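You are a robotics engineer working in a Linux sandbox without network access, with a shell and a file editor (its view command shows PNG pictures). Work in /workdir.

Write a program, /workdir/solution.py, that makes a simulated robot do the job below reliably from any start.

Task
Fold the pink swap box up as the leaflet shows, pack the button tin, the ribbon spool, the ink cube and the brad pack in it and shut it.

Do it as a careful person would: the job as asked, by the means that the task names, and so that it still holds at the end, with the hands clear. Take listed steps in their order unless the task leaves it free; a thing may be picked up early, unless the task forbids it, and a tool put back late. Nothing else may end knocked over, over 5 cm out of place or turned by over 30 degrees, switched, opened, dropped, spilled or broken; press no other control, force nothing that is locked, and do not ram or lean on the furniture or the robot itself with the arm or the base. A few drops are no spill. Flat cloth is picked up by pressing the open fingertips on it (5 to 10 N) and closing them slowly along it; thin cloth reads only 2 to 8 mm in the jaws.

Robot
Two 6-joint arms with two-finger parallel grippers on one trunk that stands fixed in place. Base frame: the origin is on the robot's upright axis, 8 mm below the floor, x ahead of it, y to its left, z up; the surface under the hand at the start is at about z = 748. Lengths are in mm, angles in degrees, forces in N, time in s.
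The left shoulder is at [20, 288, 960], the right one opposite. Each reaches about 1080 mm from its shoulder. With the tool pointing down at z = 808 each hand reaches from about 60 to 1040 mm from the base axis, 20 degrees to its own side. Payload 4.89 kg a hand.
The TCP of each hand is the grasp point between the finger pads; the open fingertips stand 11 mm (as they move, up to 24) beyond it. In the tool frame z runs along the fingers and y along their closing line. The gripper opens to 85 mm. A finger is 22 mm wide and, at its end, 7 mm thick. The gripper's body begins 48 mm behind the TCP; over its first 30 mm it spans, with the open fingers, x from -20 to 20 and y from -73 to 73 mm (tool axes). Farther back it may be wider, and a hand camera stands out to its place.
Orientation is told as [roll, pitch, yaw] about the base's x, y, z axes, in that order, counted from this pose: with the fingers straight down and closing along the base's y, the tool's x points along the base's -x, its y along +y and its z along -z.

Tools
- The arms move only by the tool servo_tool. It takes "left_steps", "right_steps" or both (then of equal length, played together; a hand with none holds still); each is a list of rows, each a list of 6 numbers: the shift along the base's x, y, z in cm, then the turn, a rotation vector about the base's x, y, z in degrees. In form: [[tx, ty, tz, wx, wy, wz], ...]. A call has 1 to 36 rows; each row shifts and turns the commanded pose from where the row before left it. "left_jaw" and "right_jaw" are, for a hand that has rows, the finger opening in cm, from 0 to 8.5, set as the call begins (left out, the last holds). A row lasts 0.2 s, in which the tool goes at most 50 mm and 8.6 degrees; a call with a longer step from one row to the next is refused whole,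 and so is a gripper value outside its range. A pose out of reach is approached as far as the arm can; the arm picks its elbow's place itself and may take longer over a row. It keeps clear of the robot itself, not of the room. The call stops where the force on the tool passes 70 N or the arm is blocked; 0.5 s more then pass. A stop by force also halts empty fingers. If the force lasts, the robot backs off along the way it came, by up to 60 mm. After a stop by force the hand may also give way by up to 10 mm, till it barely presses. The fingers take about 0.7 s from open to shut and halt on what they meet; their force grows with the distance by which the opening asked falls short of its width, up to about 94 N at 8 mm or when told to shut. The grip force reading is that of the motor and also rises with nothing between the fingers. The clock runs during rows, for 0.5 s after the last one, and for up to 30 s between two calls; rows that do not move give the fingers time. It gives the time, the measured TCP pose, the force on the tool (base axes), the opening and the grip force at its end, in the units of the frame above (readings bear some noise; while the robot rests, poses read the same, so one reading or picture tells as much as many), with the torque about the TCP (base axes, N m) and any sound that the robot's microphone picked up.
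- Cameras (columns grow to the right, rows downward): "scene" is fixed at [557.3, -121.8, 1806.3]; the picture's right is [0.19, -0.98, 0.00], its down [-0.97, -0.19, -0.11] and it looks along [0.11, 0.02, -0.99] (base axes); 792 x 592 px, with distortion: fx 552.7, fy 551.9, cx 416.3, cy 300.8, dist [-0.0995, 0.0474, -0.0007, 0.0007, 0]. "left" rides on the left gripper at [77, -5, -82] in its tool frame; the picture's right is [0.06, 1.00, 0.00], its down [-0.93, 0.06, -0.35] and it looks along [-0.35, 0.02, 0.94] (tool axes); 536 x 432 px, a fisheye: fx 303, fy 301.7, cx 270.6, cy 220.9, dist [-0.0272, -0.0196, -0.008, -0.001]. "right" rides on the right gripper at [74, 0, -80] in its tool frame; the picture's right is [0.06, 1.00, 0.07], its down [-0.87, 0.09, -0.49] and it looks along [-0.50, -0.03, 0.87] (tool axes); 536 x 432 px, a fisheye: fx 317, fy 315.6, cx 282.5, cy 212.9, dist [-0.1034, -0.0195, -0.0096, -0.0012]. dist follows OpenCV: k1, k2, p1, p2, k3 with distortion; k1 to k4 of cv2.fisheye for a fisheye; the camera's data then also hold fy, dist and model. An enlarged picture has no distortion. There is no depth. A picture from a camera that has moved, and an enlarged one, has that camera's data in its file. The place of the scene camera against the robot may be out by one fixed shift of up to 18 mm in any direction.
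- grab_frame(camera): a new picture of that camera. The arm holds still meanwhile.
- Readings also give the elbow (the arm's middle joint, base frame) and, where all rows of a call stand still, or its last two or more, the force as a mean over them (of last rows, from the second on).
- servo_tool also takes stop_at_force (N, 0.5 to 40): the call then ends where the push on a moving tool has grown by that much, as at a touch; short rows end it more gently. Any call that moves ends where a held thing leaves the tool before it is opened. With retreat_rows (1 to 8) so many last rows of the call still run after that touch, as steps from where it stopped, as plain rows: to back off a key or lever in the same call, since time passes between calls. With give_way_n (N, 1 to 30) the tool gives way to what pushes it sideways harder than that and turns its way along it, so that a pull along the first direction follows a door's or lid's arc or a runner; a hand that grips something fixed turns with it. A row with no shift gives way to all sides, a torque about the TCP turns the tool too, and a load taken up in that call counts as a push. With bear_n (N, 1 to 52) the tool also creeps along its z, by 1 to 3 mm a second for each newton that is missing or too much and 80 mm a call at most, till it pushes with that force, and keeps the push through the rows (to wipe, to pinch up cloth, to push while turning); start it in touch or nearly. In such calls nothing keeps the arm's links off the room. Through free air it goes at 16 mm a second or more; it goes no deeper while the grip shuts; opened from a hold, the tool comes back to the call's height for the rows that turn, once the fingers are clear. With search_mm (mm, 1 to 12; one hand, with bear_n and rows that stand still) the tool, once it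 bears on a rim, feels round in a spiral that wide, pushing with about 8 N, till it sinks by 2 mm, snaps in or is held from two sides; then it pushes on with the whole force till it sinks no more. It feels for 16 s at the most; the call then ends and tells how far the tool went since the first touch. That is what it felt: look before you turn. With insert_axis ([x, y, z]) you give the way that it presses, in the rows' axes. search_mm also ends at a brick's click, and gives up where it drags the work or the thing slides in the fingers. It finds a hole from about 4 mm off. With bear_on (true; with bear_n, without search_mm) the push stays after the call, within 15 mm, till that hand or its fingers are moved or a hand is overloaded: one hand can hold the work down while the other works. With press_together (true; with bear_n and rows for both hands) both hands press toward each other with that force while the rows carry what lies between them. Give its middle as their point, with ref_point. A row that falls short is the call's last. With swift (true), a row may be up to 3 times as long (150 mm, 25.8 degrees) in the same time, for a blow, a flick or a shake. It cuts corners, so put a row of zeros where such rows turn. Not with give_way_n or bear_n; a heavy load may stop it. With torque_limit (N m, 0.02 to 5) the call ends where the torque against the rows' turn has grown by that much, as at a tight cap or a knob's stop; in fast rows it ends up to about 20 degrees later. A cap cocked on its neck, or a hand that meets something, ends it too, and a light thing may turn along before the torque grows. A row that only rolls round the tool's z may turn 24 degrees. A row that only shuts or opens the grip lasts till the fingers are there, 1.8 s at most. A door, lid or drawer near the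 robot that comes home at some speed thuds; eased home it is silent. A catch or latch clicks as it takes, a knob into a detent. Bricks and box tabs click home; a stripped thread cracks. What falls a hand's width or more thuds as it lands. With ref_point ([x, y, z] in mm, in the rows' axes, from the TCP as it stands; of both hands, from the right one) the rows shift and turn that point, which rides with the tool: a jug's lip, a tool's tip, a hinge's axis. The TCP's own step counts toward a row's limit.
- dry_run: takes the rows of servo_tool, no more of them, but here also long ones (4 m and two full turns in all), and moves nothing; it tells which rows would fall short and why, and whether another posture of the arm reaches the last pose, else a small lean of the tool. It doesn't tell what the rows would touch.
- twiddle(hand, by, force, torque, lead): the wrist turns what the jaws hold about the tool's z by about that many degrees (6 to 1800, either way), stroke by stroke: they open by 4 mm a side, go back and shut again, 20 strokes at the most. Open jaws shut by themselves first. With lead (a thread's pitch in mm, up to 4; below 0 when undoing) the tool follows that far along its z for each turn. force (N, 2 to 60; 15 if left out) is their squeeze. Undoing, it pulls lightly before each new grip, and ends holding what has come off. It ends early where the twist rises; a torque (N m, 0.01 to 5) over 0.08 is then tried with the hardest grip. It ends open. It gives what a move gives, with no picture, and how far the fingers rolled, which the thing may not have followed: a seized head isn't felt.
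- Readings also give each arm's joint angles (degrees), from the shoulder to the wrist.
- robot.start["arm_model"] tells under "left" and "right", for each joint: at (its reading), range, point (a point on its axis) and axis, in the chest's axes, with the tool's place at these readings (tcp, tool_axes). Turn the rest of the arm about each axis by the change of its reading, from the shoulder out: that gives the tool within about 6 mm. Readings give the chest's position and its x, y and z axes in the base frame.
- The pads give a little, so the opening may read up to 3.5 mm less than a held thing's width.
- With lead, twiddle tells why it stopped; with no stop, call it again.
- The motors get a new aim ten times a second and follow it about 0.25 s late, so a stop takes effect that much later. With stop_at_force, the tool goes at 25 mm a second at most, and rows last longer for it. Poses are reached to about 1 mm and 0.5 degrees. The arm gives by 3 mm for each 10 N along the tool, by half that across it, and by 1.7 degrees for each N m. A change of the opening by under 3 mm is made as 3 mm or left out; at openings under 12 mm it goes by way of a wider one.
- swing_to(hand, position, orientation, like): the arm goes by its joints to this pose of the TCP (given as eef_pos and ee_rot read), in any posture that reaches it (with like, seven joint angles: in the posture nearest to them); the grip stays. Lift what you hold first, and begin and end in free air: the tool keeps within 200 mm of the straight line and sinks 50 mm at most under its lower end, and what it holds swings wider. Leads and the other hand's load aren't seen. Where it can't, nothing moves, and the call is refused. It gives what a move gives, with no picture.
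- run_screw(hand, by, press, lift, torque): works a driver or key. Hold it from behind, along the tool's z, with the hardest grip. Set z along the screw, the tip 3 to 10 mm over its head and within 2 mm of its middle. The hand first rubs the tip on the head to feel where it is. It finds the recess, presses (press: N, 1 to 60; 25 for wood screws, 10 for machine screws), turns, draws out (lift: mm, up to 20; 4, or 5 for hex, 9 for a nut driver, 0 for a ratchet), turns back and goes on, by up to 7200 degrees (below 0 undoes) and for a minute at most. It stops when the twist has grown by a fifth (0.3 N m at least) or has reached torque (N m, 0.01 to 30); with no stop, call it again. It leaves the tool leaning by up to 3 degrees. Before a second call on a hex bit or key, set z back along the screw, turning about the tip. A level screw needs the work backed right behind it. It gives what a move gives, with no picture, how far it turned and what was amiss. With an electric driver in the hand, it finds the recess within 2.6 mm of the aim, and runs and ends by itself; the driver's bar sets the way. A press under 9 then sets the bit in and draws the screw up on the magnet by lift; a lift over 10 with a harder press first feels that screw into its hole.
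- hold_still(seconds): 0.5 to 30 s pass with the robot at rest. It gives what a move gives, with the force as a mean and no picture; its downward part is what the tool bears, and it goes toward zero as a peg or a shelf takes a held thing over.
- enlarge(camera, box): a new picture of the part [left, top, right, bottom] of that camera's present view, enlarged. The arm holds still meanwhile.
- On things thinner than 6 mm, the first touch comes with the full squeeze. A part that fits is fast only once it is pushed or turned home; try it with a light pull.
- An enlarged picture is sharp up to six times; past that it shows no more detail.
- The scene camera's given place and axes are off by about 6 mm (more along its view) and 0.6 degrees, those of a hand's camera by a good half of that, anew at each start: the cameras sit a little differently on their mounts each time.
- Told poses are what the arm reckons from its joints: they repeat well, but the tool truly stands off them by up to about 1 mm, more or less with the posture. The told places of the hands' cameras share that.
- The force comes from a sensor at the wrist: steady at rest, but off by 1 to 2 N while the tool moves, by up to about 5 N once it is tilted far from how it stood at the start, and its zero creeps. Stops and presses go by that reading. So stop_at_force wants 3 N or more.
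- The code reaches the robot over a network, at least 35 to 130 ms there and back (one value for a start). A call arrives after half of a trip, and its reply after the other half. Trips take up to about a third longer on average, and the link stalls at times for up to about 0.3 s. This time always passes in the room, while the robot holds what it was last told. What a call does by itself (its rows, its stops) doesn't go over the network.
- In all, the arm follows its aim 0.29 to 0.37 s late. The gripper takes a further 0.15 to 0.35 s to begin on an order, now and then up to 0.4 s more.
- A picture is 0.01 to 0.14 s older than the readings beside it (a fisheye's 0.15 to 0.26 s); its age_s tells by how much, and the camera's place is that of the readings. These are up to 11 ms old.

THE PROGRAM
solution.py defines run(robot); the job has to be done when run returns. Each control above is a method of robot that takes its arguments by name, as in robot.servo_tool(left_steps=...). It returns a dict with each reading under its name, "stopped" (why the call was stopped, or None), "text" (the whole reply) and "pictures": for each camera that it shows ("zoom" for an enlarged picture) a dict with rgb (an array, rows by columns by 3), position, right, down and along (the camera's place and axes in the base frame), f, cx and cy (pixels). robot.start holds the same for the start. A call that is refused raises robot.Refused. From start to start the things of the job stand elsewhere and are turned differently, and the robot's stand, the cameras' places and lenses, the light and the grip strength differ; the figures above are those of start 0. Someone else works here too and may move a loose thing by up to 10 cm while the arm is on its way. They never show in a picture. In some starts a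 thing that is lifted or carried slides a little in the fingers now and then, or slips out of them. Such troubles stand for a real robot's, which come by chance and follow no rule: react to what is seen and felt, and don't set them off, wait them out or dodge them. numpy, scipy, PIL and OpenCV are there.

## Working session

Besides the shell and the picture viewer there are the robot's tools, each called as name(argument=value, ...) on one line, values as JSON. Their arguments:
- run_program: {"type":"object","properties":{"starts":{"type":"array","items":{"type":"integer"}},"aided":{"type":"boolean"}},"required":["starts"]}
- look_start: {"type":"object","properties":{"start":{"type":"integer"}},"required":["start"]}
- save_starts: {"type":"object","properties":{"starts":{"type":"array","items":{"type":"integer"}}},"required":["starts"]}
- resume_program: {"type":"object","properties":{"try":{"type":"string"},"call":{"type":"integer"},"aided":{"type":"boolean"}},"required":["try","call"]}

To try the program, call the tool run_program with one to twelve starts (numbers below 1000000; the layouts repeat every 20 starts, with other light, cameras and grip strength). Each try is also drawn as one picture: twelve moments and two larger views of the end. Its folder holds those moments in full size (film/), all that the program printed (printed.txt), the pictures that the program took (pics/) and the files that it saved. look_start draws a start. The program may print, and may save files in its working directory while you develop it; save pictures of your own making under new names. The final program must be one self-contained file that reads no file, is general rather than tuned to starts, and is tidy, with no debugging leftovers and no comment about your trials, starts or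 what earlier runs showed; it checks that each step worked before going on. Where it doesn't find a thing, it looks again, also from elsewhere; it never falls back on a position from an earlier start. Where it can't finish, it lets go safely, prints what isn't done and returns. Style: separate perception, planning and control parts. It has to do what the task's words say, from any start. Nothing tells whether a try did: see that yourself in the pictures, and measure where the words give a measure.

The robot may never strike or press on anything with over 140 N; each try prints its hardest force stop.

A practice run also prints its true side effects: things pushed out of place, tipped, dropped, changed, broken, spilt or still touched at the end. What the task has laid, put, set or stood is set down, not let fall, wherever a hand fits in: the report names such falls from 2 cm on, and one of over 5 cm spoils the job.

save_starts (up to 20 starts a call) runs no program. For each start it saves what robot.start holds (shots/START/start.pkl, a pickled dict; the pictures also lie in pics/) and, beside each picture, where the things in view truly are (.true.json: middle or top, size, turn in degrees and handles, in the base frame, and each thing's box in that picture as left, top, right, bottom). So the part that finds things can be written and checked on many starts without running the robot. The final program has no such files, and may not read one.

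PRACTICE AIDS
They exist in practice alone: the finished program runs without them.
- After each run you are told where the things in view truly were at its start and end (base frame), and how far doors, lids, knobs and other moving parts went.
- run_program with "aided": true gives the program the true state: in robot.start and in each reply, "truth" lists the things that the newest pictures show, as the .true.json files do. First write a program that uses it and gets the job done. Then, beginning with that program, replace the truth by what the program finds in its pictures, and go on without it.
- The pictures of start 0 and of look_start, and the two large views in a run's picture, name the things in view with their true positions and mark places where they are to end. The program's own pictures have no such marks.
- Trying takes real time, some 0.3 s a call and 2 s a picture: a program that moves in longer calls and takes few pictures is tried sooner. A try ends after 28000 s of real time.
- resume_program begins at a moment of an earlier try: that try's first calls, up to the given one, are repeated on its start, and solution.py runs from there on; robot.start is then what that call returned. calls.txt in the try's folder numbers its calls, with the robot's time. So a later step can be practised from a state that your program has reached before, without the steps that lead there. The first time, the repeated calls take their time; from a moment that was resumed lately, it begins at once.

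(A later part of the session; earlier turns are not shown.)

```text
truly, at the end (base frame, mm): pink swap box middle [682.0, 31.0, 739.0], turned -29.0 degrees; button tin middle [643.0, 22.0, 750.0], turned 80.0 degrees; pink swap box inside top [683.0, 33.0, 740.0], turned -29.0 degrees; ribbon spool middle [672.0, 80.0, 750.0], turned 151.0 degrees; ink cube middle [697.0, -12.0, 750.0], turned -29.0 degrees; brad pack middle [731.0, 51.0, 749.0], turned -118.0 degrees; pink swap box wall top middle [644.0, -38.0, 789.0], turned to 92.6 degrees (shut 90.0, open 0.0); pink swap box left lid wing middle [609.0, 76.0, 766.0], turned to 95.7 degrees (shut 90.0, open 0.0); pink swap box left side middle [602.0, 75.0, 764.0], turned to 91.4 degrees (shut 90.0, open 0.0); pink swap box front wall middle [643.0, -41.0, 764.0], turned to 89.4 degrees (shut 90.0, open 0.0); pink swap box left front ear middle [590.0, -8.0, 763.0], turned to 89.6 degrees (shut 90.0, open 0.0); pink swap box inner wall middle [646.0, -34.0, 764.0], turned to 86.6 degrees (shut 90.0, open 0.0); pink swap box left back ear middle [664.0, 130.0, 763.0], turned to 89.5 degrees (shut 90.0, open 0.0); pink swap box lid flap middle [648.0, -30.0, 762.0], turned to 85.2 degrees (shut 90.0, open 0.0); pink swap box lid middle [685.0, 37.0, 786.0], turned to 94.5 degrees (shut 90.0, open 0.0); pink swap box back wall middle [722.0, 104.0, 764.0], turned to 87.6 degrees (shut 90.0, open 0.0)
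truly, parts that move: pink swap box left back ear turns from 90 (shut) to 0 (open) degrees: 0 at the start, -74.4 to 150.7 on the way, 89.5 at the end; pink swap box left side turns from 90 (shut) to 0 (open) degrees: 0 at the start, 0 to 159.6 on the way, 91.4 at the end; pink swap box back wall turns from 90 (shut) to 0 (open) degrees: -0 at the start, -0.8 to 87.6 on the way, 87.6 at the end; pink swap box left lid wing turns from 90 (shut) to 0 (open) degrees: 0 at the start, 0 to 164.6 on the way, 95.7 at the end; pink swap box left front ear turns from 90 (shut) to 0 (open) degrees: -0 at the start, -74.5 to 153.2 on the way, 89.6 at the end; pink swap box lid turns from 90 (shut) to 0 (open) degrees: 0 at the start, -0.1 to 94.5 on the way, 94.5 at the end; pink swap box front wall turns from 90 (shut) to 0 (open) degrees: -0 at the start, -0 to 90.5 on the way, 89.4 at the end; pink swap box wall top turns from 90 (shut) to 0 (open) degrees: -0 at the start, -0 to 98.9 on the way, 92.6 at the end
The box is folded, packed and shut.

start 436: the program ran to its end; ended at 728 s after 440 calls; force stops 0; side effects: none; picture: runs/116_start436/film.png
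truly, at the start (base frame, mm): pink swap box middle [544.0, -21.0, 746.0], turned 28.0 degrees; button tin middle [603.0, -308.0, 760.0], turned 95.0 degrees; pink swap box inside top [544.0, -20.0, 747.0], turned 28.0 degrees; ribbon spool middle [573.0, -399.0, 760.0], turned 170.0 degrees; ink cube middle [519.0, -333.0, 759.0], turned 42.0 degrees; brad pack middle [638.0, -360.0, 758.0], turned -157.0 degrees; pink swap box front wall middle [595.0, -115.0, 746.0], turned to -0.0 degrees (shut 90.0, open 0.0); pink swap box right side middle [647.0, 34.0, 746.0], turned to -0.0 degrees (shut 90.0, open 0.0); pink swap box back wall middle [493.0, 73.0, 746.0], turned to -0.0 degrees (shut 90.0, open 0.0); pink swap box wall top middle [609.0, -140.0, 746.0], turned to -0.0 degrees (shut 90.0, open 0.0); pink swap box left side middle [442.0, -77.0, 746.0], turned to 0.0 degrees (shut 90.0, open 0.0); pink swap box right front ear middle [698.0, -60.0, 746.0], turned to -0.0 degrees (shut 90.0, open 0.0); pink swap box inner wall middle [622.0, -165.0, 746.0], turned to 0.0 degrees (shut 90.0, open 0.0); pink swap box left front ear middle [493.0, -171.0, 746.0], turned to -0.0 degrees (shut 90.0, open 0.0); pink swap box right back ear middle [596.0, 128.0, 746.0], turned to 0.0 degrees (shut 90.0, open 0.0); supplies board middle [598.0, -340.0, 747.0], turned -145.0 degrees
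truly, at the end (base frame, mm): pink swap box middle [629.0, 1.0, 746.0], turned -32.0 degrees; button tin middle [589.0, -8.0, 757.0], turned 64.0 degrees; pink swap box inside top [630.0, 2.0, 747.0], turned -32.0 degrees; ribbon spool middle [620.0, 49.0, 758.0], turned 169.0 degrees; ink cube middle [644.0, -41.0, 756.0], turned 57.0 degrees; brad pack middle [679.0, 16.0, 756.0], turned -122.0 degrees; pink swap box wall top middle [588.0, -66.0, 796.0], turned to 92.8 degrees (shut 90.0, open 0.0); pink swap box left lid wing middle [559.0, 50.0, 774.0], turned to 94.1 degrees (shut 90.0, open 0.0); pink swap box left side middle [552.0, 49.0, 771.0], turned to 90.1 degrees (shut 90.0, open 0.0); pink swap box front wall middle [586.0, -69.0, 771.0], turned to 89.4 degrees (shut 90.0, open 0.0); pink swap box left back ear middle [617.0, 101.0, 771.0], turned to 89.5 degrees (shut 90.0, open 0.0); pink swap box inner wall middle [590.0, -63.0, 771.0], turned to 86.3 degrees (shut 90.0, open 0.0); pink swap box left front ear middle [535.0, -33.0, 771.0], turned to 89.6 degrees (shut 90.0, open 0.0); pink swap box lid flap middle [593.0, -59.0, 769.0], turned to 85.2 degrees (shut 90.0, open 0.0); pink swap box lid middle [633.0, 7.0, 793.0], turned to 94.5 degrees (shut 90.0, open 0.0); pink swap box back wall middle [673.0, 71.0, 771.0], turned to 87.6 degrees (shut 90.0, open 0.0)
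truly, parts that move: pink swap box front wall turns from 90 (shut) to 0 (open) degrees: -0 at the start, -0 to 90.5 on the way, 89.4 at the end; pink swap box right side turns from 90 (shut) to 0 (open) degrees: -0 at the start, -0 to 159.2 on the way, 90.3 at the end; pink swap box back wall turns from 90 (shut) to 0 (open) degrees: -0 at the start, -0.7 to 90.5 on the way, 87.6 at the end; pink swap box wall top turns from 90 (shut) to 0 (open) degrees: -0 at the start, -0 to 98.3 on the way, 92.8 at the end; pink swap box left side turns from 90 (shut) to 0 (open) degrees: 0 at the start, 0 to 159.2 on the way, 90.1 at the end; pink swap box right front ear turns from 90 (shut) to 0 (open) degrees: -0 at the start, -73.2 to 147.9 on the way, 89.6 at the end; pink swap box inner wall turns from 90 (shut) to 0 (open) degrees: 0 at the start, 0 to 117 on the way, 86.3 at the end; pink swap box left front ear turns from 90 (shut) to 0 (open) degrees: -0 at the start, -73.3 to 151.3 on the way, 89.6 at the end
The box is folded, packed and shut.

start 437: the program ran to its end; ended at 841 s after 494 calls; force stops 0; side effects: none; picture: runs/116_start437/film.png
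truly, at the start (base frame, mm): pink swap box middle [692.0, 353.0, 732.0], turned -30.0 degrees; button tin middle [935.0, 162.0, 746.0], turned 81.0 degrees; pink swap box inside top [693.0, 354.0, 733.0], turned -30.0 degrees; ribbon spool middle [813.0, 159.0, 746.0], turned -156.0 degrees; ink cube middle [865.0, 202.0, 745.0], turned -155.0 degrees; brad pack middle [885.0, 105.0, 745.0], turned 69.0 degrees; pink swap box left side middle [591.0, 411.0, 732.0], turned to 0.0 degrees (shut 90.0, open 0.0); pink swap box left back ear middle [644.0, 503.0, 732.0], turned to 0.0 degrees (shut 90.0, open 0.0); pink swap box back wall middle [745.0, 445.0, 732.0], turned to -0.0 degrees (shut 90.0, open 0.0); pink swap box left front ear middle [537.0, 318.0, 732.0], turned to -0.0 degrees (shut 90.0, open 0.0); pink swap box front wall middle [639.0, 260.0, 732.0], turned to -0.0 degrees (shut 90.0, open 0.0); pink swap box left lid wing middle [706.0, 589.0, 732.0], turned to 0.0 degrees (shut 90.0, open 0.0); pink swap box wall top middle [625.0, 236.0, 732.0], turned to -0.0 degrees (shut 90.0, open 0.0); pink swap box lid middle [796.0, 533.0, 732.0], turned to 0.0 degrees (shut 90.0, open 0.0); pink swap box inner wall middle [611.0, 211.0, 732.0], turned to -0.0 degrees (shut 90.0, open 0.0); pink swap box right side middle [793.0, 294.0, 732.0], turned to 0.0 degrees (shut 90.0, open 0.0)
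truly, at the end (base frame, mm): pink swap box middle [640.0, 313.0, 732.0], turned -37.0 degrees; button tin middle [601.0, 311.0, 743.0], turned 74.0 degrees; pink swap box inside top [641.0, 315.0, 733.0], turned -37.0 degrees; ribbon spool middle [637.0, 363.0, 743.0], turned -163.0 degrees; ink cube middle [652.0, 270.0, 742.0], turned -127.0 degrees; brad pack middle [690.0, 324.0, 743.0], turned 53.0 degrees; pink swap box wall top middle [593.0, 251.0, 782.0], turned to 91.8 degrees (shut 90.0, open 0.0); pink swap box left lid wing middle [575.0, 368.0, 760.0], turned to 95.7 degrees (shut 90.0, open 0.0); pink swap box left side middle [567.0, 368.0, 757.0], turned to 90.5 degrees (shut 90.0, open 0.0); pink swap box right front ear middle [643.0, 213.0, 757.0], turned to 89.6 degrees (shut 90.0, open 0.0); pink swap box front wall middle [591.0, 248.0, 757.0], turned to 89.4 degrees (shut 90.0, open 0.0); pink swap box inner wall middle [595.0, 254.0, 757.0], turned to 87.4 degrees (shut 90.0, open 0.0); pink swap box lid flap middle [598.0, 257.0, 757.0], turned to 85.7 degrees (shut 90.0, open 0.0); pink swap box lid middle [644.0, 319.0, 779.0], turned to 94.0 degrees (shut 90.0, open 0.0); pink swap box left back ear middle [637.0, 414.0, 756.0], turned to 89.5 degrees (shut 90.0, open 0.0); pink swap box right lid wing middle [711.0, 265.0, 760.0], turned to 94.2 degrees (shut 90.0, open 0.0)
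truly, parts that move: pink swap box left side turns from 90 (shut) to 0 (open) degrees: 0 at the start, 0 to 158.9 on the way, 90.5 at the end; pink swap box left back ear turns from 90 (shut) to 0 (open) degrees: 0 at the start, -72.3 to 153.5 on the way, 89.5 at the end; pink swap box back wall turns from 90 (shut) to 0 (open) degrees: -0 at the start, -0.8 to 90.5 on the way, 87.6 at the end; pink swap box left front ear turns from 90 (shut) to 0 (open) degrees: -0 at the start, -72.4 to 150.7 on the way, 89.6 at the end; pink swap box front wall turns from 90 (shut) to 0 (open) degrees: -0 at the start, -0 to 90.5 on the way, 89.4 at the end; pink swap box left lid wing turns from 90 (shut) to 0 (open) degrees: 0 at the start, 0 to 164.2 on the way, 95.7 at the end; pink swap box wall top turns from 90 (shut) to 0 (open) degrees: -0 at the start, -1.5 to 98.5 on the way, 91.8 at the end; pink swap box lid turns from 90 (shut) to 0 (open) degrees: 0 at the start, 0 to 94 on the way, 94 at the end
The box is folded, packed and shut.

start 438: the program ran to its end; ended at 779 s after 445 calls; force stops 0; side effects: none; picture: runs/116_start438/film.png
truly, at the start (base frame, mm): pink swap box middle [780.0, 248.0, 733.0], turned 151.0 degrees; button tin middle [872.0, -94.0, 748.0], turned -65.0 degrees; pink swap box inside top [779.0, 246.0, 735.0], turned 151.0 degrees; ribbon spool middle [911.0, -198.0, 748.0], turned 164.0 degrees; ink cube middle [844.0, -146.0, 748.0], turned -33.0 degrees; brad pack middle [969.0, -108.0, 747.0], turned -52.0 degrees; pink swap box right back ear middle [626.0, 210.0, 733.0], turned to 0.0 degrees (shut 90.0, open 0.0); pink swap box lid flap middle [633.0, -20.0, 733.0], turned to 0.0 degrees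 (shut 90.0, open 0.0); pink swap box right lid wing middle [585.0, 113.0, 733.0], turned to 0.0 degrees (shut 90.0, open 0.0); pink swap box right side middle [677.0, 304.0, 733.0], turned to 0.0 degrees (shut 90.0, open 0.0); pink swap box lid middle [679.0, 65.0, 733.0], turned to 0.0 degrees (shut 90.0, open 0.0); pink swap box back wall middle [728.0, 154.0, 733.0], turned to -0.0 degrees (shut 90.0, open 0.0); pink swap box left lid wing middle [771.0, 11.0, 733.0], turned to 0.0 degrees (shut 90.0, open 0.0); pink swap box right front ear middle [729.0, 398.0, 733.0], turned to -0.0 degrees (shut 90.0, open 0.0)
truly, at the end (base frame, mm): pink swap box middle [695.0, 93.0, 733.0], turned 168.0 degrees; button tin middle [729.0, 113.0, 744.0], turned -77.0 degrees; pink swap box inside top [694.0, 91.0, 735.0], turned 168.0 degrees; ribbon spool middle [717.0, 47.0, 745.0], turned 153.0 degrees; ink cube middle [665.0, 121.0, 744.0], turned -12.0 degrees; brad pack middle [653.0, 60.0, 744.0], turned -103.0 degrees; pink swap box right back ear middle [617.0, 29.0, 758.0], turned to 89.5 degrees (shut 90.0, open 0.0); pink swap box back wall middle [678.0, 12.0, 759.0], turned to 87.6 degrees (shut 90.0, open 0.0); pink swap box right side middle [606.0, 111.0, 759.0], turned to 91.4 degrees (shut 90.0, open 0.0); pink swap box right lid wing middle [609.0, 106.0, 761.0], turned to 92.1 degrees (shut 90.0, open 0.0); pink swap box wall top middle [711.0, 169.0, 783.0], turned to 94.5 degrees (shut 90.0, open 0.0); pink swap box lid middle [693.0, 86.0, 780.0], turned to 94.6 degrees (shut 90.0, open 0.0); pink swap box front wall middle [711.0, 173.0, 759.0], turned to 89.5 degrees (shut 90.0, open 0.0); pink swap box inner wall middle [710.0, 166.0, 758.0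], turned to 84.6 degrees (shut 90.0, open 0.0); pink swap box left back ear middle [740.0, 3.0, 758.0], turned to 89.5 degrees (shut 90.0, open 0.0); pink swap box lid flap middle [709.0, 161.0, 757.0], turned to 85.1 degrees (shut 90.0, open 0.0)
truly, parts that move: pink swap box right back ear turns from 90 (shut) to 0 (open) degrees: 0 at the start, -77 to 150.7 on the way, 89.5 at the end; pink swap box lid flap turns from 90 (shut) to 0 (open) degrees: 0 at the start, -1.2 to 116.3 on the way, 85.1 at the end; pink swap box right lid wing turns from 90 (shut) to 0 (open) degrees: 0 at the start, 0 to 159.7 on the way, 92.1 at the end; pink swap box right side turns from 90 (shut) to 0 (open) degrees: 0 at the start, 0 to 160.4 on the way, 91.4 at the end; pink swap box lid turns from 90 (shut) to 0 (open) degrees: 0 at the start, -0.7 to 94.6 on the way, 94.6 at the end; pink swap box back wall turns from 90 (shut) to 0 (open) degrees: -0 at the start, -2.1 to 90.5 on the way, 87.6 at the end; pink swap box left lid wing turns from 90 (shut) to 0 (open) degrees: 0 at the start, 0 to 157.2 on the way, 90.5 at the end; pink swap box right front ear turns from 90 (shut) to 0 (open) degrees: -0 at the start, -77 to 149.8 on the way, 89.6 at the end
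The box is folded, packed and shut.

start 439: the program ran to its end; ended at 773 s after 437 calls; force stops 0; side effects: none; picture: runs/116_start439/film.png
truly, at the start (base frame, mm): pink swap box middle [649.0, -106.0, 739.0], turned -126.0 degrees; button tin middle [628.0, -378.0, 753.0], turned -168.0 degrees; pink swap box inside top [650.0, -107.0, 740.0], turned -126.0 degrees; ribbon spool middle [592.0, -507.0, 754.0], turned 149.0 degrees; ink cube middle [546.0, -399.0, 753.0], turned -147.0 degrees; brad pack middle [689.0, -419.0, 752.0], turned 103.0 degrees; pink swap box wall top middle [540.0, -27.0, 739.0], turned to -0.0 degrees (shut 90.0, open 0.0); pink swap box front wall middle [563.0, -43.0, 739.0], turned to -0.0 degrees (shut 90.0, open 0.0); pink swap box inner wall middle [517.0, -10.0, 739.0], turned to -0.0 degrees (shut 90.0, open 0.0); supplies board middle [624.0, -423.0, 740.0], turned -156.0 degrees; pink swap box left front ear middle [630.0, 51.0, 739.0], turned to -0.0 degrees (shut 90.0, open 0.0); pink swap box right front ear middle [494.0, -137.0, 739.0], turned to -0.0 degrees (shut 90.0, open 0.0); pink swap box left side middle [717.0, -11.0, 739.0], turned to 0.0 degrees (shut 90.0, open 0.0); pink swap box right side middle [581.0, -201.0, 739.0], turned to 0.0 degrees (shut 90.0, open 0.0); pink swap box back wall middle [736.0, -169.0, 739.0], turned to -0.0 degrees (shut 90.0, open 0.0); pink swap box left back ear middle [803.0, -74.0, 739.0], turned to 0.0 degrees (shut 90.0, open 0.0)
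truly, at the end (base frame, mm): pink swap box middle [602.0, -81.0, 739.0], turned -125.0 degrees; button tin middle [596.0, -42.0, 750.0], turned -172.0 degrees; pink swap box inside top [603.0, -82.0, 740.0], turned -125.0 degrees; ribbon spool middle [649.0, -77.0, 751.0], turned 144.0 degrees; ink cube middle [563.0, -98.0, 750.0], turned -125.0 degrees; brad pack middle [614.0, -133.0, 749.0], turned 145.0 degrees; pink swap box wall top middle [537.0, -36.0, 789.0], turned to 90.3 degrees (shut 90.0, open 0.0); pink swap box right side middle [549.0, -156.0, 764.0], turned to 90.1 degrees (shut 90.0, open 0.0); pink swap box right lid wing middle [557.0, -153.0, 766.0], turned to 95.0 degrees (shut 90.0, open 0.0); pink swap box front wall middle [535.0, -34.0, 764.0], turned to 89.4 degrees (shut 90.0, open 0.0); pink swap box inner wall middle [540.0, -38.0, 764.0], turned to 88.9 degrees (shut 90.0, open 0.0); pink swap box lid flap middle [544.0, -41.0, 762.0], turned to 84.9 degrees (shut 90.0, open 0.0); pink swap box lid middle [607.0, -85.0, 785.0], turned to 94.8 degrees (shut 90.0, open 0.0); pink swap box right back ear middle [630.0, -178.0, 764.0], turned to 89.5 degrees (shut 90.0, open 0.0); pink swap box left side middle [654.0, -6.0, 764.0], turned to 90.4 degrees (shut 90.0, open 0.0); pink swap box left lid wing middle [654.0, -14.0, 766.0], turned to 95.7 degrees (shut 90.0, open 0.0)
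truly, parts that move: pink swap box wall top turns from 90 (shut) to 0 (open) degrees: -0 at the start, -0 to 98 on the way, 90.3 at the end; pink swap box front wall turns from 90 (shut) to 0 (open) degrees: -0 at the start, -0 to 90.5 on the way, 89.4 at the end; pink swap box inner wall turns from 90 (shut) to 0 (open) degrees: -0 at the start, -0 to 119.5 on the way, 88.9 at the end; pink swap box left front ear turns from 90 (shut) to 0 (open) degrees: -0 at the start, -75.1 to 148.8 on the way, 89.6 at the end; pink swap box right front ear turns from 90 (shut) to 0 (open) degrees: -0 at the start, -72.1 to 149 on the way, 89.6 at the end; pink swap box left side turns from 90 (shut) to 0 (open) degrees: 0 at the start, 0 to 159.8 on the way, 90.4 at the end; pink swap box right side turns from 90 (shut) to 0 (open) degrees: 0 at the start, 0 to 158.9 on the way, 90.1 at the end; pink swap box back wall turns from 90 (shut) to 0 (open) degrees: -0 at the start, -0.3 to 88.6 on the way, 87.7 at the end
The box is folded, packed and shut.
```

View /workdir/runs/116_start437/film.png

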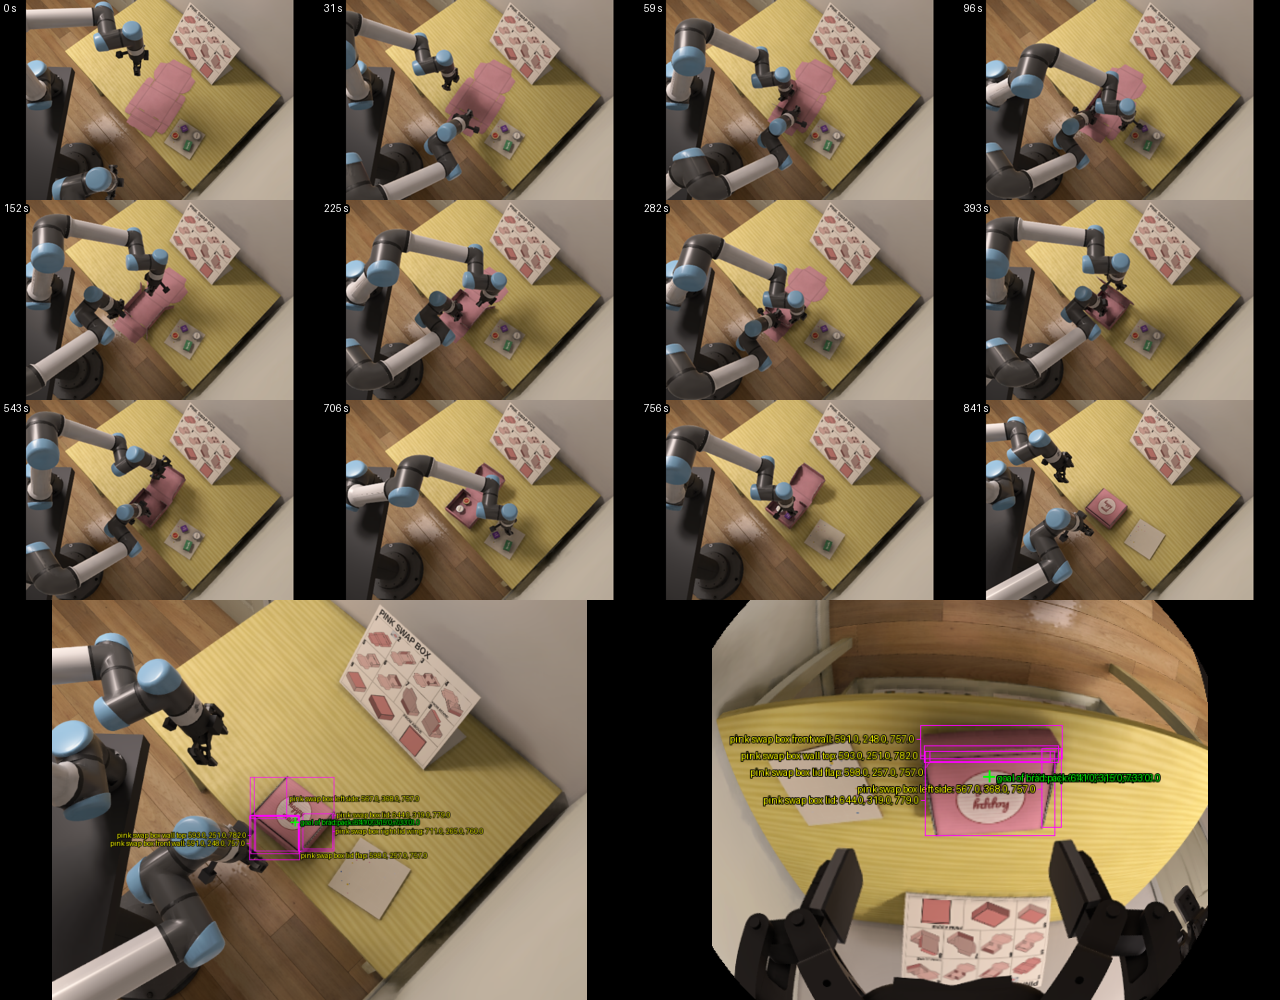

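```bash
cd /workdir && cmp solution.py dev/solution_116.py && cmp solution.py runs/116_start437/solution.py && echo same && wc -l solution.py
```

```text
same
2435 solution.py
```

run_program(starts=[440,441,442,443,444,445,446,447,448,449])

```text
start 440: the program ran to its end; ended at 792 s after 441 calls; force stops 0; side effects: none; picture: runs/117_start440/film.png
truly, at the start (base frame, mm): pink swap box middle [647.0, 40.0, 749.0], turned -36.0 degrees; button tin middle [781.0, -318.0, 763.0], turned -160.0 degrees; pink swap box inside top [648.0, 41.0, 751.0], turned -36.0 degrees; ribbon spool middle [644.0, -390.0, 763.0], turned 150.0 degrees; ink cube middle [686.0, -269.0, 763.0], turned -159.0 degrees; brad pack middle [728.0, -400.0, 762.0], turned 73.0 degrees; pink swap box left side middle [553.0, 108.0, 749.0], turned to 0.0 degrees (shut 90.0, open 0.0); pink swap box left front ear middle [490.0, 21.0, 749.0], turned to -0.0 degrees (shut 90.0, open 0.0); pink swap box front wall middle [585.0, -47.0, 749.0], turned to -0.0 degrees (shut 90.0, open 0.0); pink swap box wall top middle [568.0, -70.0, 749.0], turned to -0.0 degrees (shut 90.0, open 0.0); pink swap box inner wall middle [552.0, -92.0, 749.0], turned to -0.0 degrees (shut 90.0, open 0.0); pink swap box left back ear middle [615.0, 194.0, 749.0], turned to 0.0 degrees (shut 90.0, open 0.0); pink swap box back wall middle [710.0, 126.0, 749.0], turned to -0.0 degrees (shut 90.0, open 0.0); pink swap box right side middle [742.0, -29.0, 749.0], turned to 0.0 degrees (shut 90.0, open 0.0); pink swap box right front ear middle [679.0, -116.0, 749.0], turned to -0.0 degrees (shut 90.0, open 0.0); supplies board middle [711.0, -353.0, 750.0], turned 154.0 degrees
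truly, at the end (base frame, mm): pink swap box middle [663.0, 34.0, 749.0], turned -36.0 degrees; button tin middle [624.0, 27.0, 761.0], turned -166.0 degrees; pink swap box inside top [664.0, 36.0, 751.0], turned -36.0 degrees; ribbon spool middle [662.0, 83.0, 760.0], turned 145.0 degrees; ink cube middle [674.0, -11.0, 761.0], turned -126.0 degrees; brad pack middle [715.0, 43.0, 759.0], turned 54.0 degrees; pink swap box wall top middle [617.0, -29.0, 799.0], turned to 90.9 degrees (shut 90.0, open 0.0); pink swap box left lid wing middle [597.0, 88.0, 778.0], turned to 96.3 degrees (shut 90.0, open 0.0); pink swap box left side middle [589.0, 88.0, 774.0], turned to 90.4 degrees (shut 90.0, open 0.0); pink swap box front wall middle [615.0, -32.0, 774.0], turned to 89.4 degrees (shut 90.0, open 0.0); pink swap box inner wall middle [619.0, -26.0, 774.0], turned to 88.3 degrees (shut 90.0, open 0.0); pink swap box lid flap middle [622.0, -22.0, 774.0], turned to 85.8 degrees (shut 90.0, open 0.0); pink swap box left front ear middle [567.0, 8.0, 774.0], turned to 89.6 degrees (shut 90.0, open 0.0); pink swap box left back ear middle [658.0, 135.0, 774.0], turned to 89.5 degrees (shut 90.0, open 0.0); pink swap box lid middle [667.0, 40.0, 797.0], turned to 93.9 degrees (shut 90.0, open 0.0); pink swap box back wall middle [712.0, 101.0, 774.0], turned to 87.6 degrees (shut 90.0, open 0.0)
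truly, parts that move: pink swap box left side turns from 90 (shut) to 0 (open) degrees: 0 at the start, 0 to 158.4 on the way, 90.4 at the end; pink swap box left front ear turns from 90 (shut) to 0 (open) degrees: -0 at the start, -70.6 to 148.9 on the way, 89.6 at the end; pink swap box front wall turns from 90 (shut) to 0 (open) degrees: -0 at the start, -0 to 90.5 on the way, 89.4 at the end; pink swap box wall top turns from 90 (shut) to 0 (open) degrees: -0 at the start, -0 to 98.6 on the way, 90.9 at the end; pink swap box inner wall turns from 90 (shut) to 0 (open) degrees: -0 at the start, -0 to 115.2 on the way, 88.3 at the end; pink swap box left back ear turns from 90 (shut) to 0 (open) degrees: 0 at the start, -70.5 to 151.7 on the way, 89.5 at the end; pink swap box back wall turns from 90 (shut) to 0 (open) degrees: -0 at the start, -0.8 to 87.7 on the way, 87.6 at the end; pink swap box right side turns from 90 (shut) to 0 (open) degrees: 0 at the start, 0 to 158.9 on the way, 90.4 at the end
The box is folded, packed and shut.

start 441: the program ran to its end; ended at 737 s after 430 calls; force stops 0; side effects: none; picture: runs/117_start441/film.png
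truly, at the start (base frame, mm): pink swap box middle [570.0, 82.0, 737.0], turned 7.0 degrees; button tin middle [551.0, -240.0, 751.0], turned -163.0 degrees; pink swap box inside top [570.0, 84.0, 738.0], turned 7.0 degrees; ribbon spool middle [431.0, -270.0, 751.0], turned -162.0 degrees; ink cube middle [487.0, -202.0, 751.0], turned -45.0 degrees; brad pack middle [519.0, -313.0, 751.0], turned 20.0 degrees; pink swap box back wall middle [557.0, 188.0, 737.0], turned to -0.0 degrees (shut 90.0, open 0.0); pink swap box left side middle [454.0, 68.0, 737.0], turned to 0.0 degrees (shut 90.0, open 0.0); pink swap box front wall middle [583.0, -24.0, 737.0], turned to -0.0 degrees (shut 90.0, open 0.0); pink swap box right side middle [686.0, 97.0, 737.0], turned to 0.0 degrees (shut 90.0, open 0.0); pink swap box left back ear middle [441.0, 174.0, 737.0], turned to 0.0 degrees (shut 90.0, open 0.0); pink swap box wall top middle [586.0, -52.0, 737.0], turned to -0.0 degrees (shut 90.0, open 0.0); pink swap box right back ear middle [673.0, 202.0, 737.0], turned to 0.0 degrees (shut 90.0, open 0.0); pink swap box left front ear middle [467.0, -39.0, 737.0], turned to -0.0 degrees (shut 90.0, open 0.0); pink swap box inner wall middle [590.0, -80.0, 737.0], turned to -0.0 degrees (shut 90.0, open 0.0); pink swap box right front ear middle [699.0, -10.0, 737.0], turned to -0.0 degrees (shut 90.0, open 0.0)
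truly, at the end (base frame, mm): pink swap box middle [575.0, 89.0, 737.0], turned -55.0 degrees; button tin middle [539.0, 98.0, 748.0], turned -158.0 degrees; pink swap box inside top [576.0, 90.0, 738.0], turned -55.0 degrees; ribbon spool middle [590.0, 139.0, 748.0], turned -156.0 degrees; ink cube middle [571.0, 43.0, 748.0], turned -54.0 degrees; brad pack middle [627.0, 83.0, 748.0], turned 36.0 degrees; pink swap box wall top middle [511.0, 44.0, 787.0], turned to 90.4 degrees (shut 90.0, open 0.0); pink swap box right front ear middle [547.0, -7.0, 762.0], turned to 89.6 degrees (shut 90.0, open 0.0); pink swap box left side middle [522.0, 164.0, 762.0], turned to 91.4 degrees (shut 90.0, open 0.0); pink swap box left lid wing middle [529.0, 161.0, 765.0], turned to 95.9 degrees (shut 90.0, open 0.0); pink swap box front wall middle [508.0, 42.0, 762.0], turned to 89.4 degrees (shut 90.0, open 0.0); pink swap box inner wall middle [514.0, 46.0, 762.0], turned to 88.7 degrees (shut 90.0, open 0.0); pink swap box lid flap middle [518.0, 49.0, 761.0], turned to 85.3 degrees (shut 90.0, open 0.0); pink swap box lid middle [581.0, 94.0, 784.0], turned to 94.5 degrees (shut 90.0, open 0.0); pink swap box left back ear middle [603.0, 186.0, 761.0], turned to 89.5 degrees (shut 90.0, open 0.0); pink swap box right side middle [628.0, 15.0, 762.0], turned to 90.0 degrees (shut 90.0, open 0.0)
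truly, parts that move: pink swap box back wall turns from 90 (shut) to 0 (open) degrees: -0 at the start, -0.4 to 90.5 on the way, 87.6 at the end; pink swap box left side turns from 90 (shut) to 0 (open) degrees: 0 at the start, 0 to 159.5 on the way, 91.4 at the end; pink swap box front wall turns from 90 (shut) to 0 (open) degrees: -0 at the start, -0 to 90.5 on the way, 89.4 at the end; pink swap box right side turns from 90 (shut) to 0 (open) degrees: 0 at the start, 0 to 158.3 on the way, 90 at the end; pink swap box left back ear turns from 90 (shut) to 0 (open) degrees: 0 at the start, -74.1 to 155.3 on the way, 89.5 at the end; pink swap box wall top turns from 90 (shut) to 0 (open) degrees: -0 at the start, -0 to 98.6 on the way, 90.4 at the end; pink swap box right back ear turns from 90 (shut) to 0 (open) degrees: 0 at the start, -70.3 to 147.9 on the way, 89.5 at the end; pink swap box left front ear turns from 90 (shut) to 0 (open) degrees: -0 at the start, -74.1 to 151.3 on the way, 89.6 at the end
The box is folded, packed and shut.

start 442: the program ran to its end; ended at 609 s after 361 calls; force stops 0; side effects: none; picture: runs/117_start442/film.png
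truly, at the start (base frame, mm): pink swap box middle [619.0, 73.0, 750.0], turned -22.0 degrees; button tin middle [644.0, -370.0, 765.0], turned 70.0 degrees; pink swap box inside top [620.0, 75.0, 752.0], turned -22.0 degrees; ribbon spool middle [596.0, -256.0, 764.0], turned -110.0 degrees; ink cube middle [679.0, -313.0, 765.0], turned 156.0 degrees; brad pack middle [579.0, -330.0, 764.0], turned -95.0 degrees; pink swap box front wall middle [579.0, -26.0, 750.0], turned to -0.0 degrees (shut 90.0, open 0.0); pink swap box left side middle [511.0, 117.0, 750.0], turned to 0.0 degrees (shut 90.0, open 0.0); pink swap box left front ear middle [470.0, 18.0, 750.0], turned to -0.0 degrees (shut 90.0, open 0.0); pink swap box wall top middle [568.0, -52.0, 750.0], turned to -0.0 degrees (shut 90.0, open 0.0); pink swap box inner wall middle [557.0, -78.0, 750.0], turned to -0.0 degrees (shut 90.0, open 0.0); pink swap box back wall middle [659.0, 172.0, 750.0], turned to -0.0 degrees (shut 90.0, open 0.0); pink swap box right side middle [727.0, 29.0, 750.0], turned to 0.0 degrees (shut 90.0, open 0.0); pink swap box right front ear middle [686.0, -71.0, 750.0], turned to -0.0 degrees (shut 90.0, open 0.0); pink swap box left back ear middle [551.0, 215.0, 750.0], turned to 0.0 degrees (shut 90.0, open 0.0); supplies board middle [641.0, -311.0, 752.0], turned 66.0 degrees
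truly, at the end (base frame, mm): pink swap box middle [628.0, 76.0, 750.0], turned -38.0 degrees; button tin middle [644.0, -370.0, 765.0], turned 70.0 degrees; pink swap box inside top [629.0, 78.0, 752.0], turned -38.0 degrees; ribbon spool middle [596.0, -256.0, 764.0], turned -110.0 degrees; ink cube middle [679.0, -313.0, 765.0], turned 156.0 degrees; brad pack middle [579.0, -330.0, 764.0], turned -95.0 degrees; pink swap box wall top middle [579.0, 14.0, 800.0], turned to 90.5 degrees (shut 90.0, open 0.0); pink swap box left side middle [555.0, 133.0, 775.0], turned to 89.9 degrees (shut 90.0, open 0.0); pink swap box left lid wing middle [671.0, 271.0, 832.0], turned to 96.2 degrees (shut 90.0, open 0.0); pink swap box front wall middle [577.0, 12.0, 775.0], turned to 89.4 degrees (shut 90.0, open 0.0); pink swap box inner wall middle [582.0, 17.0, 776.0], turned to 88.7 degrees (shut 90.0, open 0.0); pink swap box left front ear middle [530.0, 53.0, 775.0], turned to 89.6 degrees (shut 90.0, open 0.0); pink swap box left back ear middle [626.0, 178.0, 775.0], turned to 88.1 degrees (shut 90.0, open 0.0); supplies board middle [641.0, -311.0, 752.0], turned 66.0 degrees; pink swap box lid flap middle [778.0, 271.0, 882.0], turned to 62.5 degrees (shut 90.0, open 0.0); pink swap box lid middle [743.0, 226.0, 815.0], turned to 16.6 degrees (shut 90.0, open 0.0)
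truly, parts that move: pink swap box front wall turns from 90 (shut) to 0 (open) degrees: -0 at the start, -0 to 90.5 on the way, 89.4 at the end; pink swap box left side turns from 90 (shut) to 0 (open) degrees: 0 at the start, 0 to 159 on the way, 89.9 at the end; pink swap box left front ear turns from 90 (shut) to 0 (open) degrees: -0 at the start, -72.5 to 147.2 on the way, 89.6 at the end; pink swap box wall top turns from 90 (shut) to 0 (open) degrees: -0 at the start, -0 to 98.2 on the way, 90.5 at the end; pink swap box inner wall turns from 90 (shut) to 0 (open) degrees: -0 at the start, -0 to 108.4 on the way, 88.7 at the end; pink swap box back wall turns from 90 (shut) to 0 (open) degrees: -0 at the start, -0.1 to 85.6 on the way, 21 at the end; pink swap box right side turns from 90 (shut) to 0 (open) degrees: 0 at the start, 0 to 158.5 on the way, 90.1 at the end; pink swap box right front ear turns from 90 (shut) to 0 (open) degrees: -0 at the start, -70.9 to 147.8 on the way, 89.6 at the end
Stopped: the button tin is no longer where it was. Not done: pack the button tin; pack the ribbon spool; pack the ink cube; pack the brad pack; shut the box.

start 443: the program ran to its end; ended at 805 s after 478 calls; force stops 0; side effects: none; picture: runs/117_start443/film.png
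truly, at the start (base frame, mm): pink swap box middle [583.0, 54.0, 750.0], turned -56.0 degrees; button tin middle [498.0, -277.0, 764.0], turned -164.0 degrees; pink swap box inside top [585.0, 55.0, 752.0], turned -56.0 degrees; ribbon spool middle [620.0, -291.0, 764.0], turned 59.0 degrees; ink cube middle [562.0, -307.0, 765.0], turned 2.0 degrees; brad pack middle [530.0, -212.0, 764.0], turned -130.0 degrees; supplies board middle [556.0, -278.0, 752.0], turned -37.0 degrees; pink swap box left side middle [519.0, 151.0, 750.0], turned to 0.0 degrees (shut 90.0, open 0.0); pink swap box front wall middle [494.0, -5.0, 750.0], turned to -0.0 degrees (shut 90.0, open 0.0); pink swap box back wall middle [672.0, 113.0, 750.0], turned to -0.0 degrees (shut 90.0, open 0.0); pink swap box left front ear middle [429.0, 91.0, 750.0], turned to -0.0 degrees (shut 90.0, open 0.0); pink swap box left back ear middle [607.0, 210.0, 750.0], turned to 0.0 degrees (shut 90.0, open 0.0); pink swap box wall top middle [471.0, -21.0, 750.0], turned to -0.0 degrees (shut 90.0, open 0.0); pink swap box right side middle [648.0, -43.0, 750.0], turned to 0.0 degrees (shut 90.0, open 0.0); pink swap box inner wall middle [448.0, -36.0, 750.0], turned to -0.0 degrees (shut 90.0, open 0.0); pink swap box right front ear middle [558.0, -103.0, 750.0], turned to -0.0 degrees (shut 90.0, open 0.0)
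truly, at the end (base frame, mm): pink swap box middle [574.0, 26.0, 750.0], turned -57.0 degrees; button tin middle [538.0, 35.0, 761.0], turned -161.0 degrees; pink swap box inside top [576.0, 26.0, 752.0], turned -57.0 degrees; ribbon spool middle [591.0, 74.0, 761.0], turned 62.0 degrees; ink cube middle [570.0, -21.0, 762.0], turned 33.0 degrees; brad pack middle [623.0, 16.0, 761.0], turned -147.0 degrees; pink swap box wall top middle [508.0, -17.0, 800.0], turned to 92.1 degrees (shut 90.0, open 0.0); pink swap box right front ear middle [542.0, -69.0, 775.0], turned to 89.6 degrees (shut 90.0, open 0.0); pink swap box left side middle [525.0, 102.0, 775.0], turned to 90.4 degrees (shut 90.0, open 0.0); pink swap box left lid wing middle [532.0, 100.0, 778.0], turned to 95.4 degrees (shut 90.0, open 0.0); pink swap box front wall middle [506.0, -19.0, 775.0], turned to 89.4 degrees (shut 90.0, open 0.0); pink swap box inner wall middle [512.0, -15.0, 775.0], turned to 87.1 degrees (shut 90.0, open 0.0); pink swap box lid flap middle [515.0, -13.0, 773.0], turned to 85.0 degrees (shut 90.0, open 0.0); pink swap box left back ear middle [606.0, 121.0, 775.0], turned to 89.5 degrees (shut 90.0, open 0.0); pink swap box lid middle [580.0, 29.0, 797.0], turned to 94.7 degrees (shut 90.0, open 0.0); pink swap box right side middle [624.0, -51.0, 775.0], turned to 90.0 degrees (shut 90.0, open 0.0)
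truly, parts that move: pink swap box left side turns from 90 (shut) to 0 (open) degrees: 0 at the start, 0 to 160.1 on the way, 90.4 at the end; pink swap box front wall turns from 90 (shut) to 0 (open) degrees: -0 at the start, -0 to 90.5 on the way, 89.4 at the end; pink swap box back wall turns from 90 (shut) to 0 (open) degrees: -0 at the start, -0.7 to 87.7 on the way, 87.6 at the end; pink swap box left front ear turns from 90 (shut) to 0 (open) degrees: -0 at the start, -76 to 148.3 on the way, 89.6 at the end; pink swap box left back ear turns from 90 (shut) to 0 (open) degrees: 0 at the start, -76 to 151 on the way, 89.5 at the end; pink swap box wall top turns from 90 (shut) to 0 (open) degrees: -0 at the start, -0 to 98.1 on the way, 92.1 at the end; pink swap box right side turns from 90 (shut) to 0 (open) degrees: 0 at the start, 0 to 159.3 on the way, 90 at the end; pink swap box inner wall turns from 90 (shut) to 0 (open) degrees: -0 at the start, -0 to 118 on the way, 87.1 at the end
The box is folded, packed and shut.

start 444: the program ran to its end; ended at 790 s after 460 calls; force stops 0; side effects: none; picture: runs/117_start444/film.png
truly, at the start (base frame, mm): pink swap box middle [565.0, 141.0, 734.0], turned -13.0 degrees; button tin middle [577.0, -287.0, 748.0], turned 39.0 degrees; pink swap box inside top [566.0, 143.0, 736.0], turned -13.0 degrees; ribbon spool middle [639.0, -171.0, 749.0], turned -131.0 degrees; ink cube middle [648.0, -253.0, 748.0], turned 100.0 degrees; brad pack middle [554.0, -194.0, 748.0], turned -144.0 degrees; supplies board middle [603.0, -240.0, 736.0], turned 19.0 degrees; pink swap box back wall middle [590.0, 245.0, 734.0], turned to -0.0 degrees (shut 90.0, open 0.0); pink swap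 box right side middle [679.0, 114.0, 734.0], turned to 0.0 degrees (shut 90.0, open 0.0); pink swap box right back ear middle [703.0, 218.0, 734.0], turned to 0.0 degrees (shut 90.0, open 0.0); pink swap box left side middle [452.0, 168.0, 734.0], turned to 0.0 degrees (shut 90.0, open 0.0); pink swap box front wall middle [541.0, 37.0, 734.0], turned to -0.0 degrees (shut 90.0, open 0.0); pink swap box left back ear middle [476.0, 271.0, 734.0], turned to 0.0 degrees (shut 90.0, open 0.0); pink swap box lid middle [613.0, 344.0, 734.0], turned to 0.0 degrees (shut 90.0, open 0.0); pink swap box wall top middle [534.0, 9.0, 734.0], turned to -0.0 degrees (shut 90.0, open 0.0); pink swap box right front ear middle [654.0, 10.0, 734.0], turned to -0.0 degrees (shut 90.0, open 0.0)
truly, at the end (base frame, mm): pink swap box middle [581.0, 137.0, 734.0], turned -45.0 degrees; button tin middle [542.0, 140.0, 745.0], turned 23.0 degrees; pink swap box inside top [583.0, 139.0, 736.0], turned -45.0 degrees; ribbon spool middle [587.0, 186.0, 746.0], turned -146.0 degrees; ink cube middle [587.0, 91.0, 745.0], turned 135.0 degrees; brad pack middle [634.0, 140.0, 745.0], turned -135.0 degrees; pink swap box wall top middle [526.0, 82.0, 784.0], turned to 91.0 degrees (shut 90.0, open 0.0); pink swap box left lid wing middle [525.0, 201.0, 762.0], turned to 95.5 degrees (shut 90.0, open 0.0); pink swap box left side middle [517.0, 202.0, 759.0], turned to 91.4 degrees (shut 90.0, open 0.0); pink swap box right front ear middle [569.0, 38.0, 759.0], turned to 89.6 degrees (shut 90.0, open 0.0); pink swap box front wall middle [523.0, 80.0, 759.0], turned to 89.4 degrees (shut 90.0, open 0.0); pink swap box inner wall middle [528.0, 85.0, 759.0], turned to 88.2 degrees (shut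 90.0, open 0.0); pink swap box lid flap middle [532.0, 88.0, 758.0], turned to 85.1 degrees (shut 90.0, open 0.0); pink swap box left back ear middle [593.0, 237.0, 758.0], turned to 89.5 degrees (shut 90.0, open 0.0); pink swap box lid middle [586.0, 142.0, 781.0], turned to 94.6 degrees (shut 90.0, open 0.0); pink swap box right side middle [646.0, 72.0, 759.0], turned to 90.2 degrees (shut 90.0, open 0.0)
truly, parts that move: pink swap box back wall turns from 90 (shut) to 0 (open) degrees: -0 at the start, -0.7 to 88.7 on the way, 87.6 at the end; pink swap box right side turns from 90 (shut) to 0 (open) degrees: 0 at the start, 0 to 158.9 on the way, 90.2 at the end; pink swap box right back ear turns from 90 (shut) to 0 (open) degrees: 0 at the start, -72.2 to 150.5 on the way, 89.5 at the end; pink swap box left side turns from 90 (shut) to 0 (open) degrees: 0 at the start, 0 to 160.1 on the way, 91.4 at the end; pink swap box front wall turns from 90 (shut) to 0 (open) degrees: -0 at the start, -0 to 90.5 on the way, 89.4 at the end; pink swap box left back ear turns from 90 (shut) to 0 (open) degrees: 0 at the start, -76.1 to 156.9 on the way, 89.5 at the end; pink swap box lid turns from 90 (shut) to 0 (open) degrees: 0 at the start, 0 to 94.6 on the way, 94.6 at the end; pink swap box wall top turns from 90 (shut) to 0 (open) degrees: -0 at the start, -0 to 97.7 on the way, 91 at the end
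The box is folded, packed and shut.

start 445: the program ran to its end; ended at 781 s after 464 calls; force stops 0; side effects: none; picture: runs/117_start445/film.png
truly, at the start (base frame, mm): pink swap box middle [506.0, -50.0, 750.0], turned -35.0 degrees; button tin middle [501.0, -291.0, 765.0], turned -13.0 degrees; pink swap box inside top [507.0, -49.0, 752.0], turned -35.0 degrees; ribbon spool middle [617.0, -351.0, 764.0], turned 139.0 degrees; ink cube middle [584.0, -260.0, 764.0], turned -81.0 degrees; brad pack middle [546.0, -365.0, 763.0], turned 142.0 degrees; pink swap box lid middle [624.0, 121.0, 750.0], turned to 0.0 degrees (shut 90.0, open 0.0); pink swap box right lid wing middle [713.0, 63.0, 750.0], turned to 0.0 degrees (shut 90.0, open 0.0); pink swap box back wall middle [566.0, 38.0, 750.0], turned to -0.0 degrees (shut 90.0, open 0.0); pink swap box right back ear middle [662.0, -29.0, 750.0], turned to 0.0 degrees (shut 90.0, open 0.0); pink swap box lid flap middle [679.0, 201.0, 750.0], turned to 0.0 degrees (shut 90.0, open 0.0); supplies board middle [570.0, -330.0, 752.0], turned 109.0 degrees; pink swap box left lid wing middle [539.0, 184.0, 750.0], turned to 0.0 degrees (shut 90.0, open 0.0); pink swap box left back ear middle [470.0, 104.0, 750.0], turned to 0.0 degrees (shut 90.0, open 0.0); pink swap box right side middle [602.0, -117.0, 750.0], turned to 0.0 degrees (shut 90.0, open 0.0); pink swap box inner wall middle [413.0, -184.0, 750.0], turned to -0.0 degrees (shut 90.0, open 0.0)
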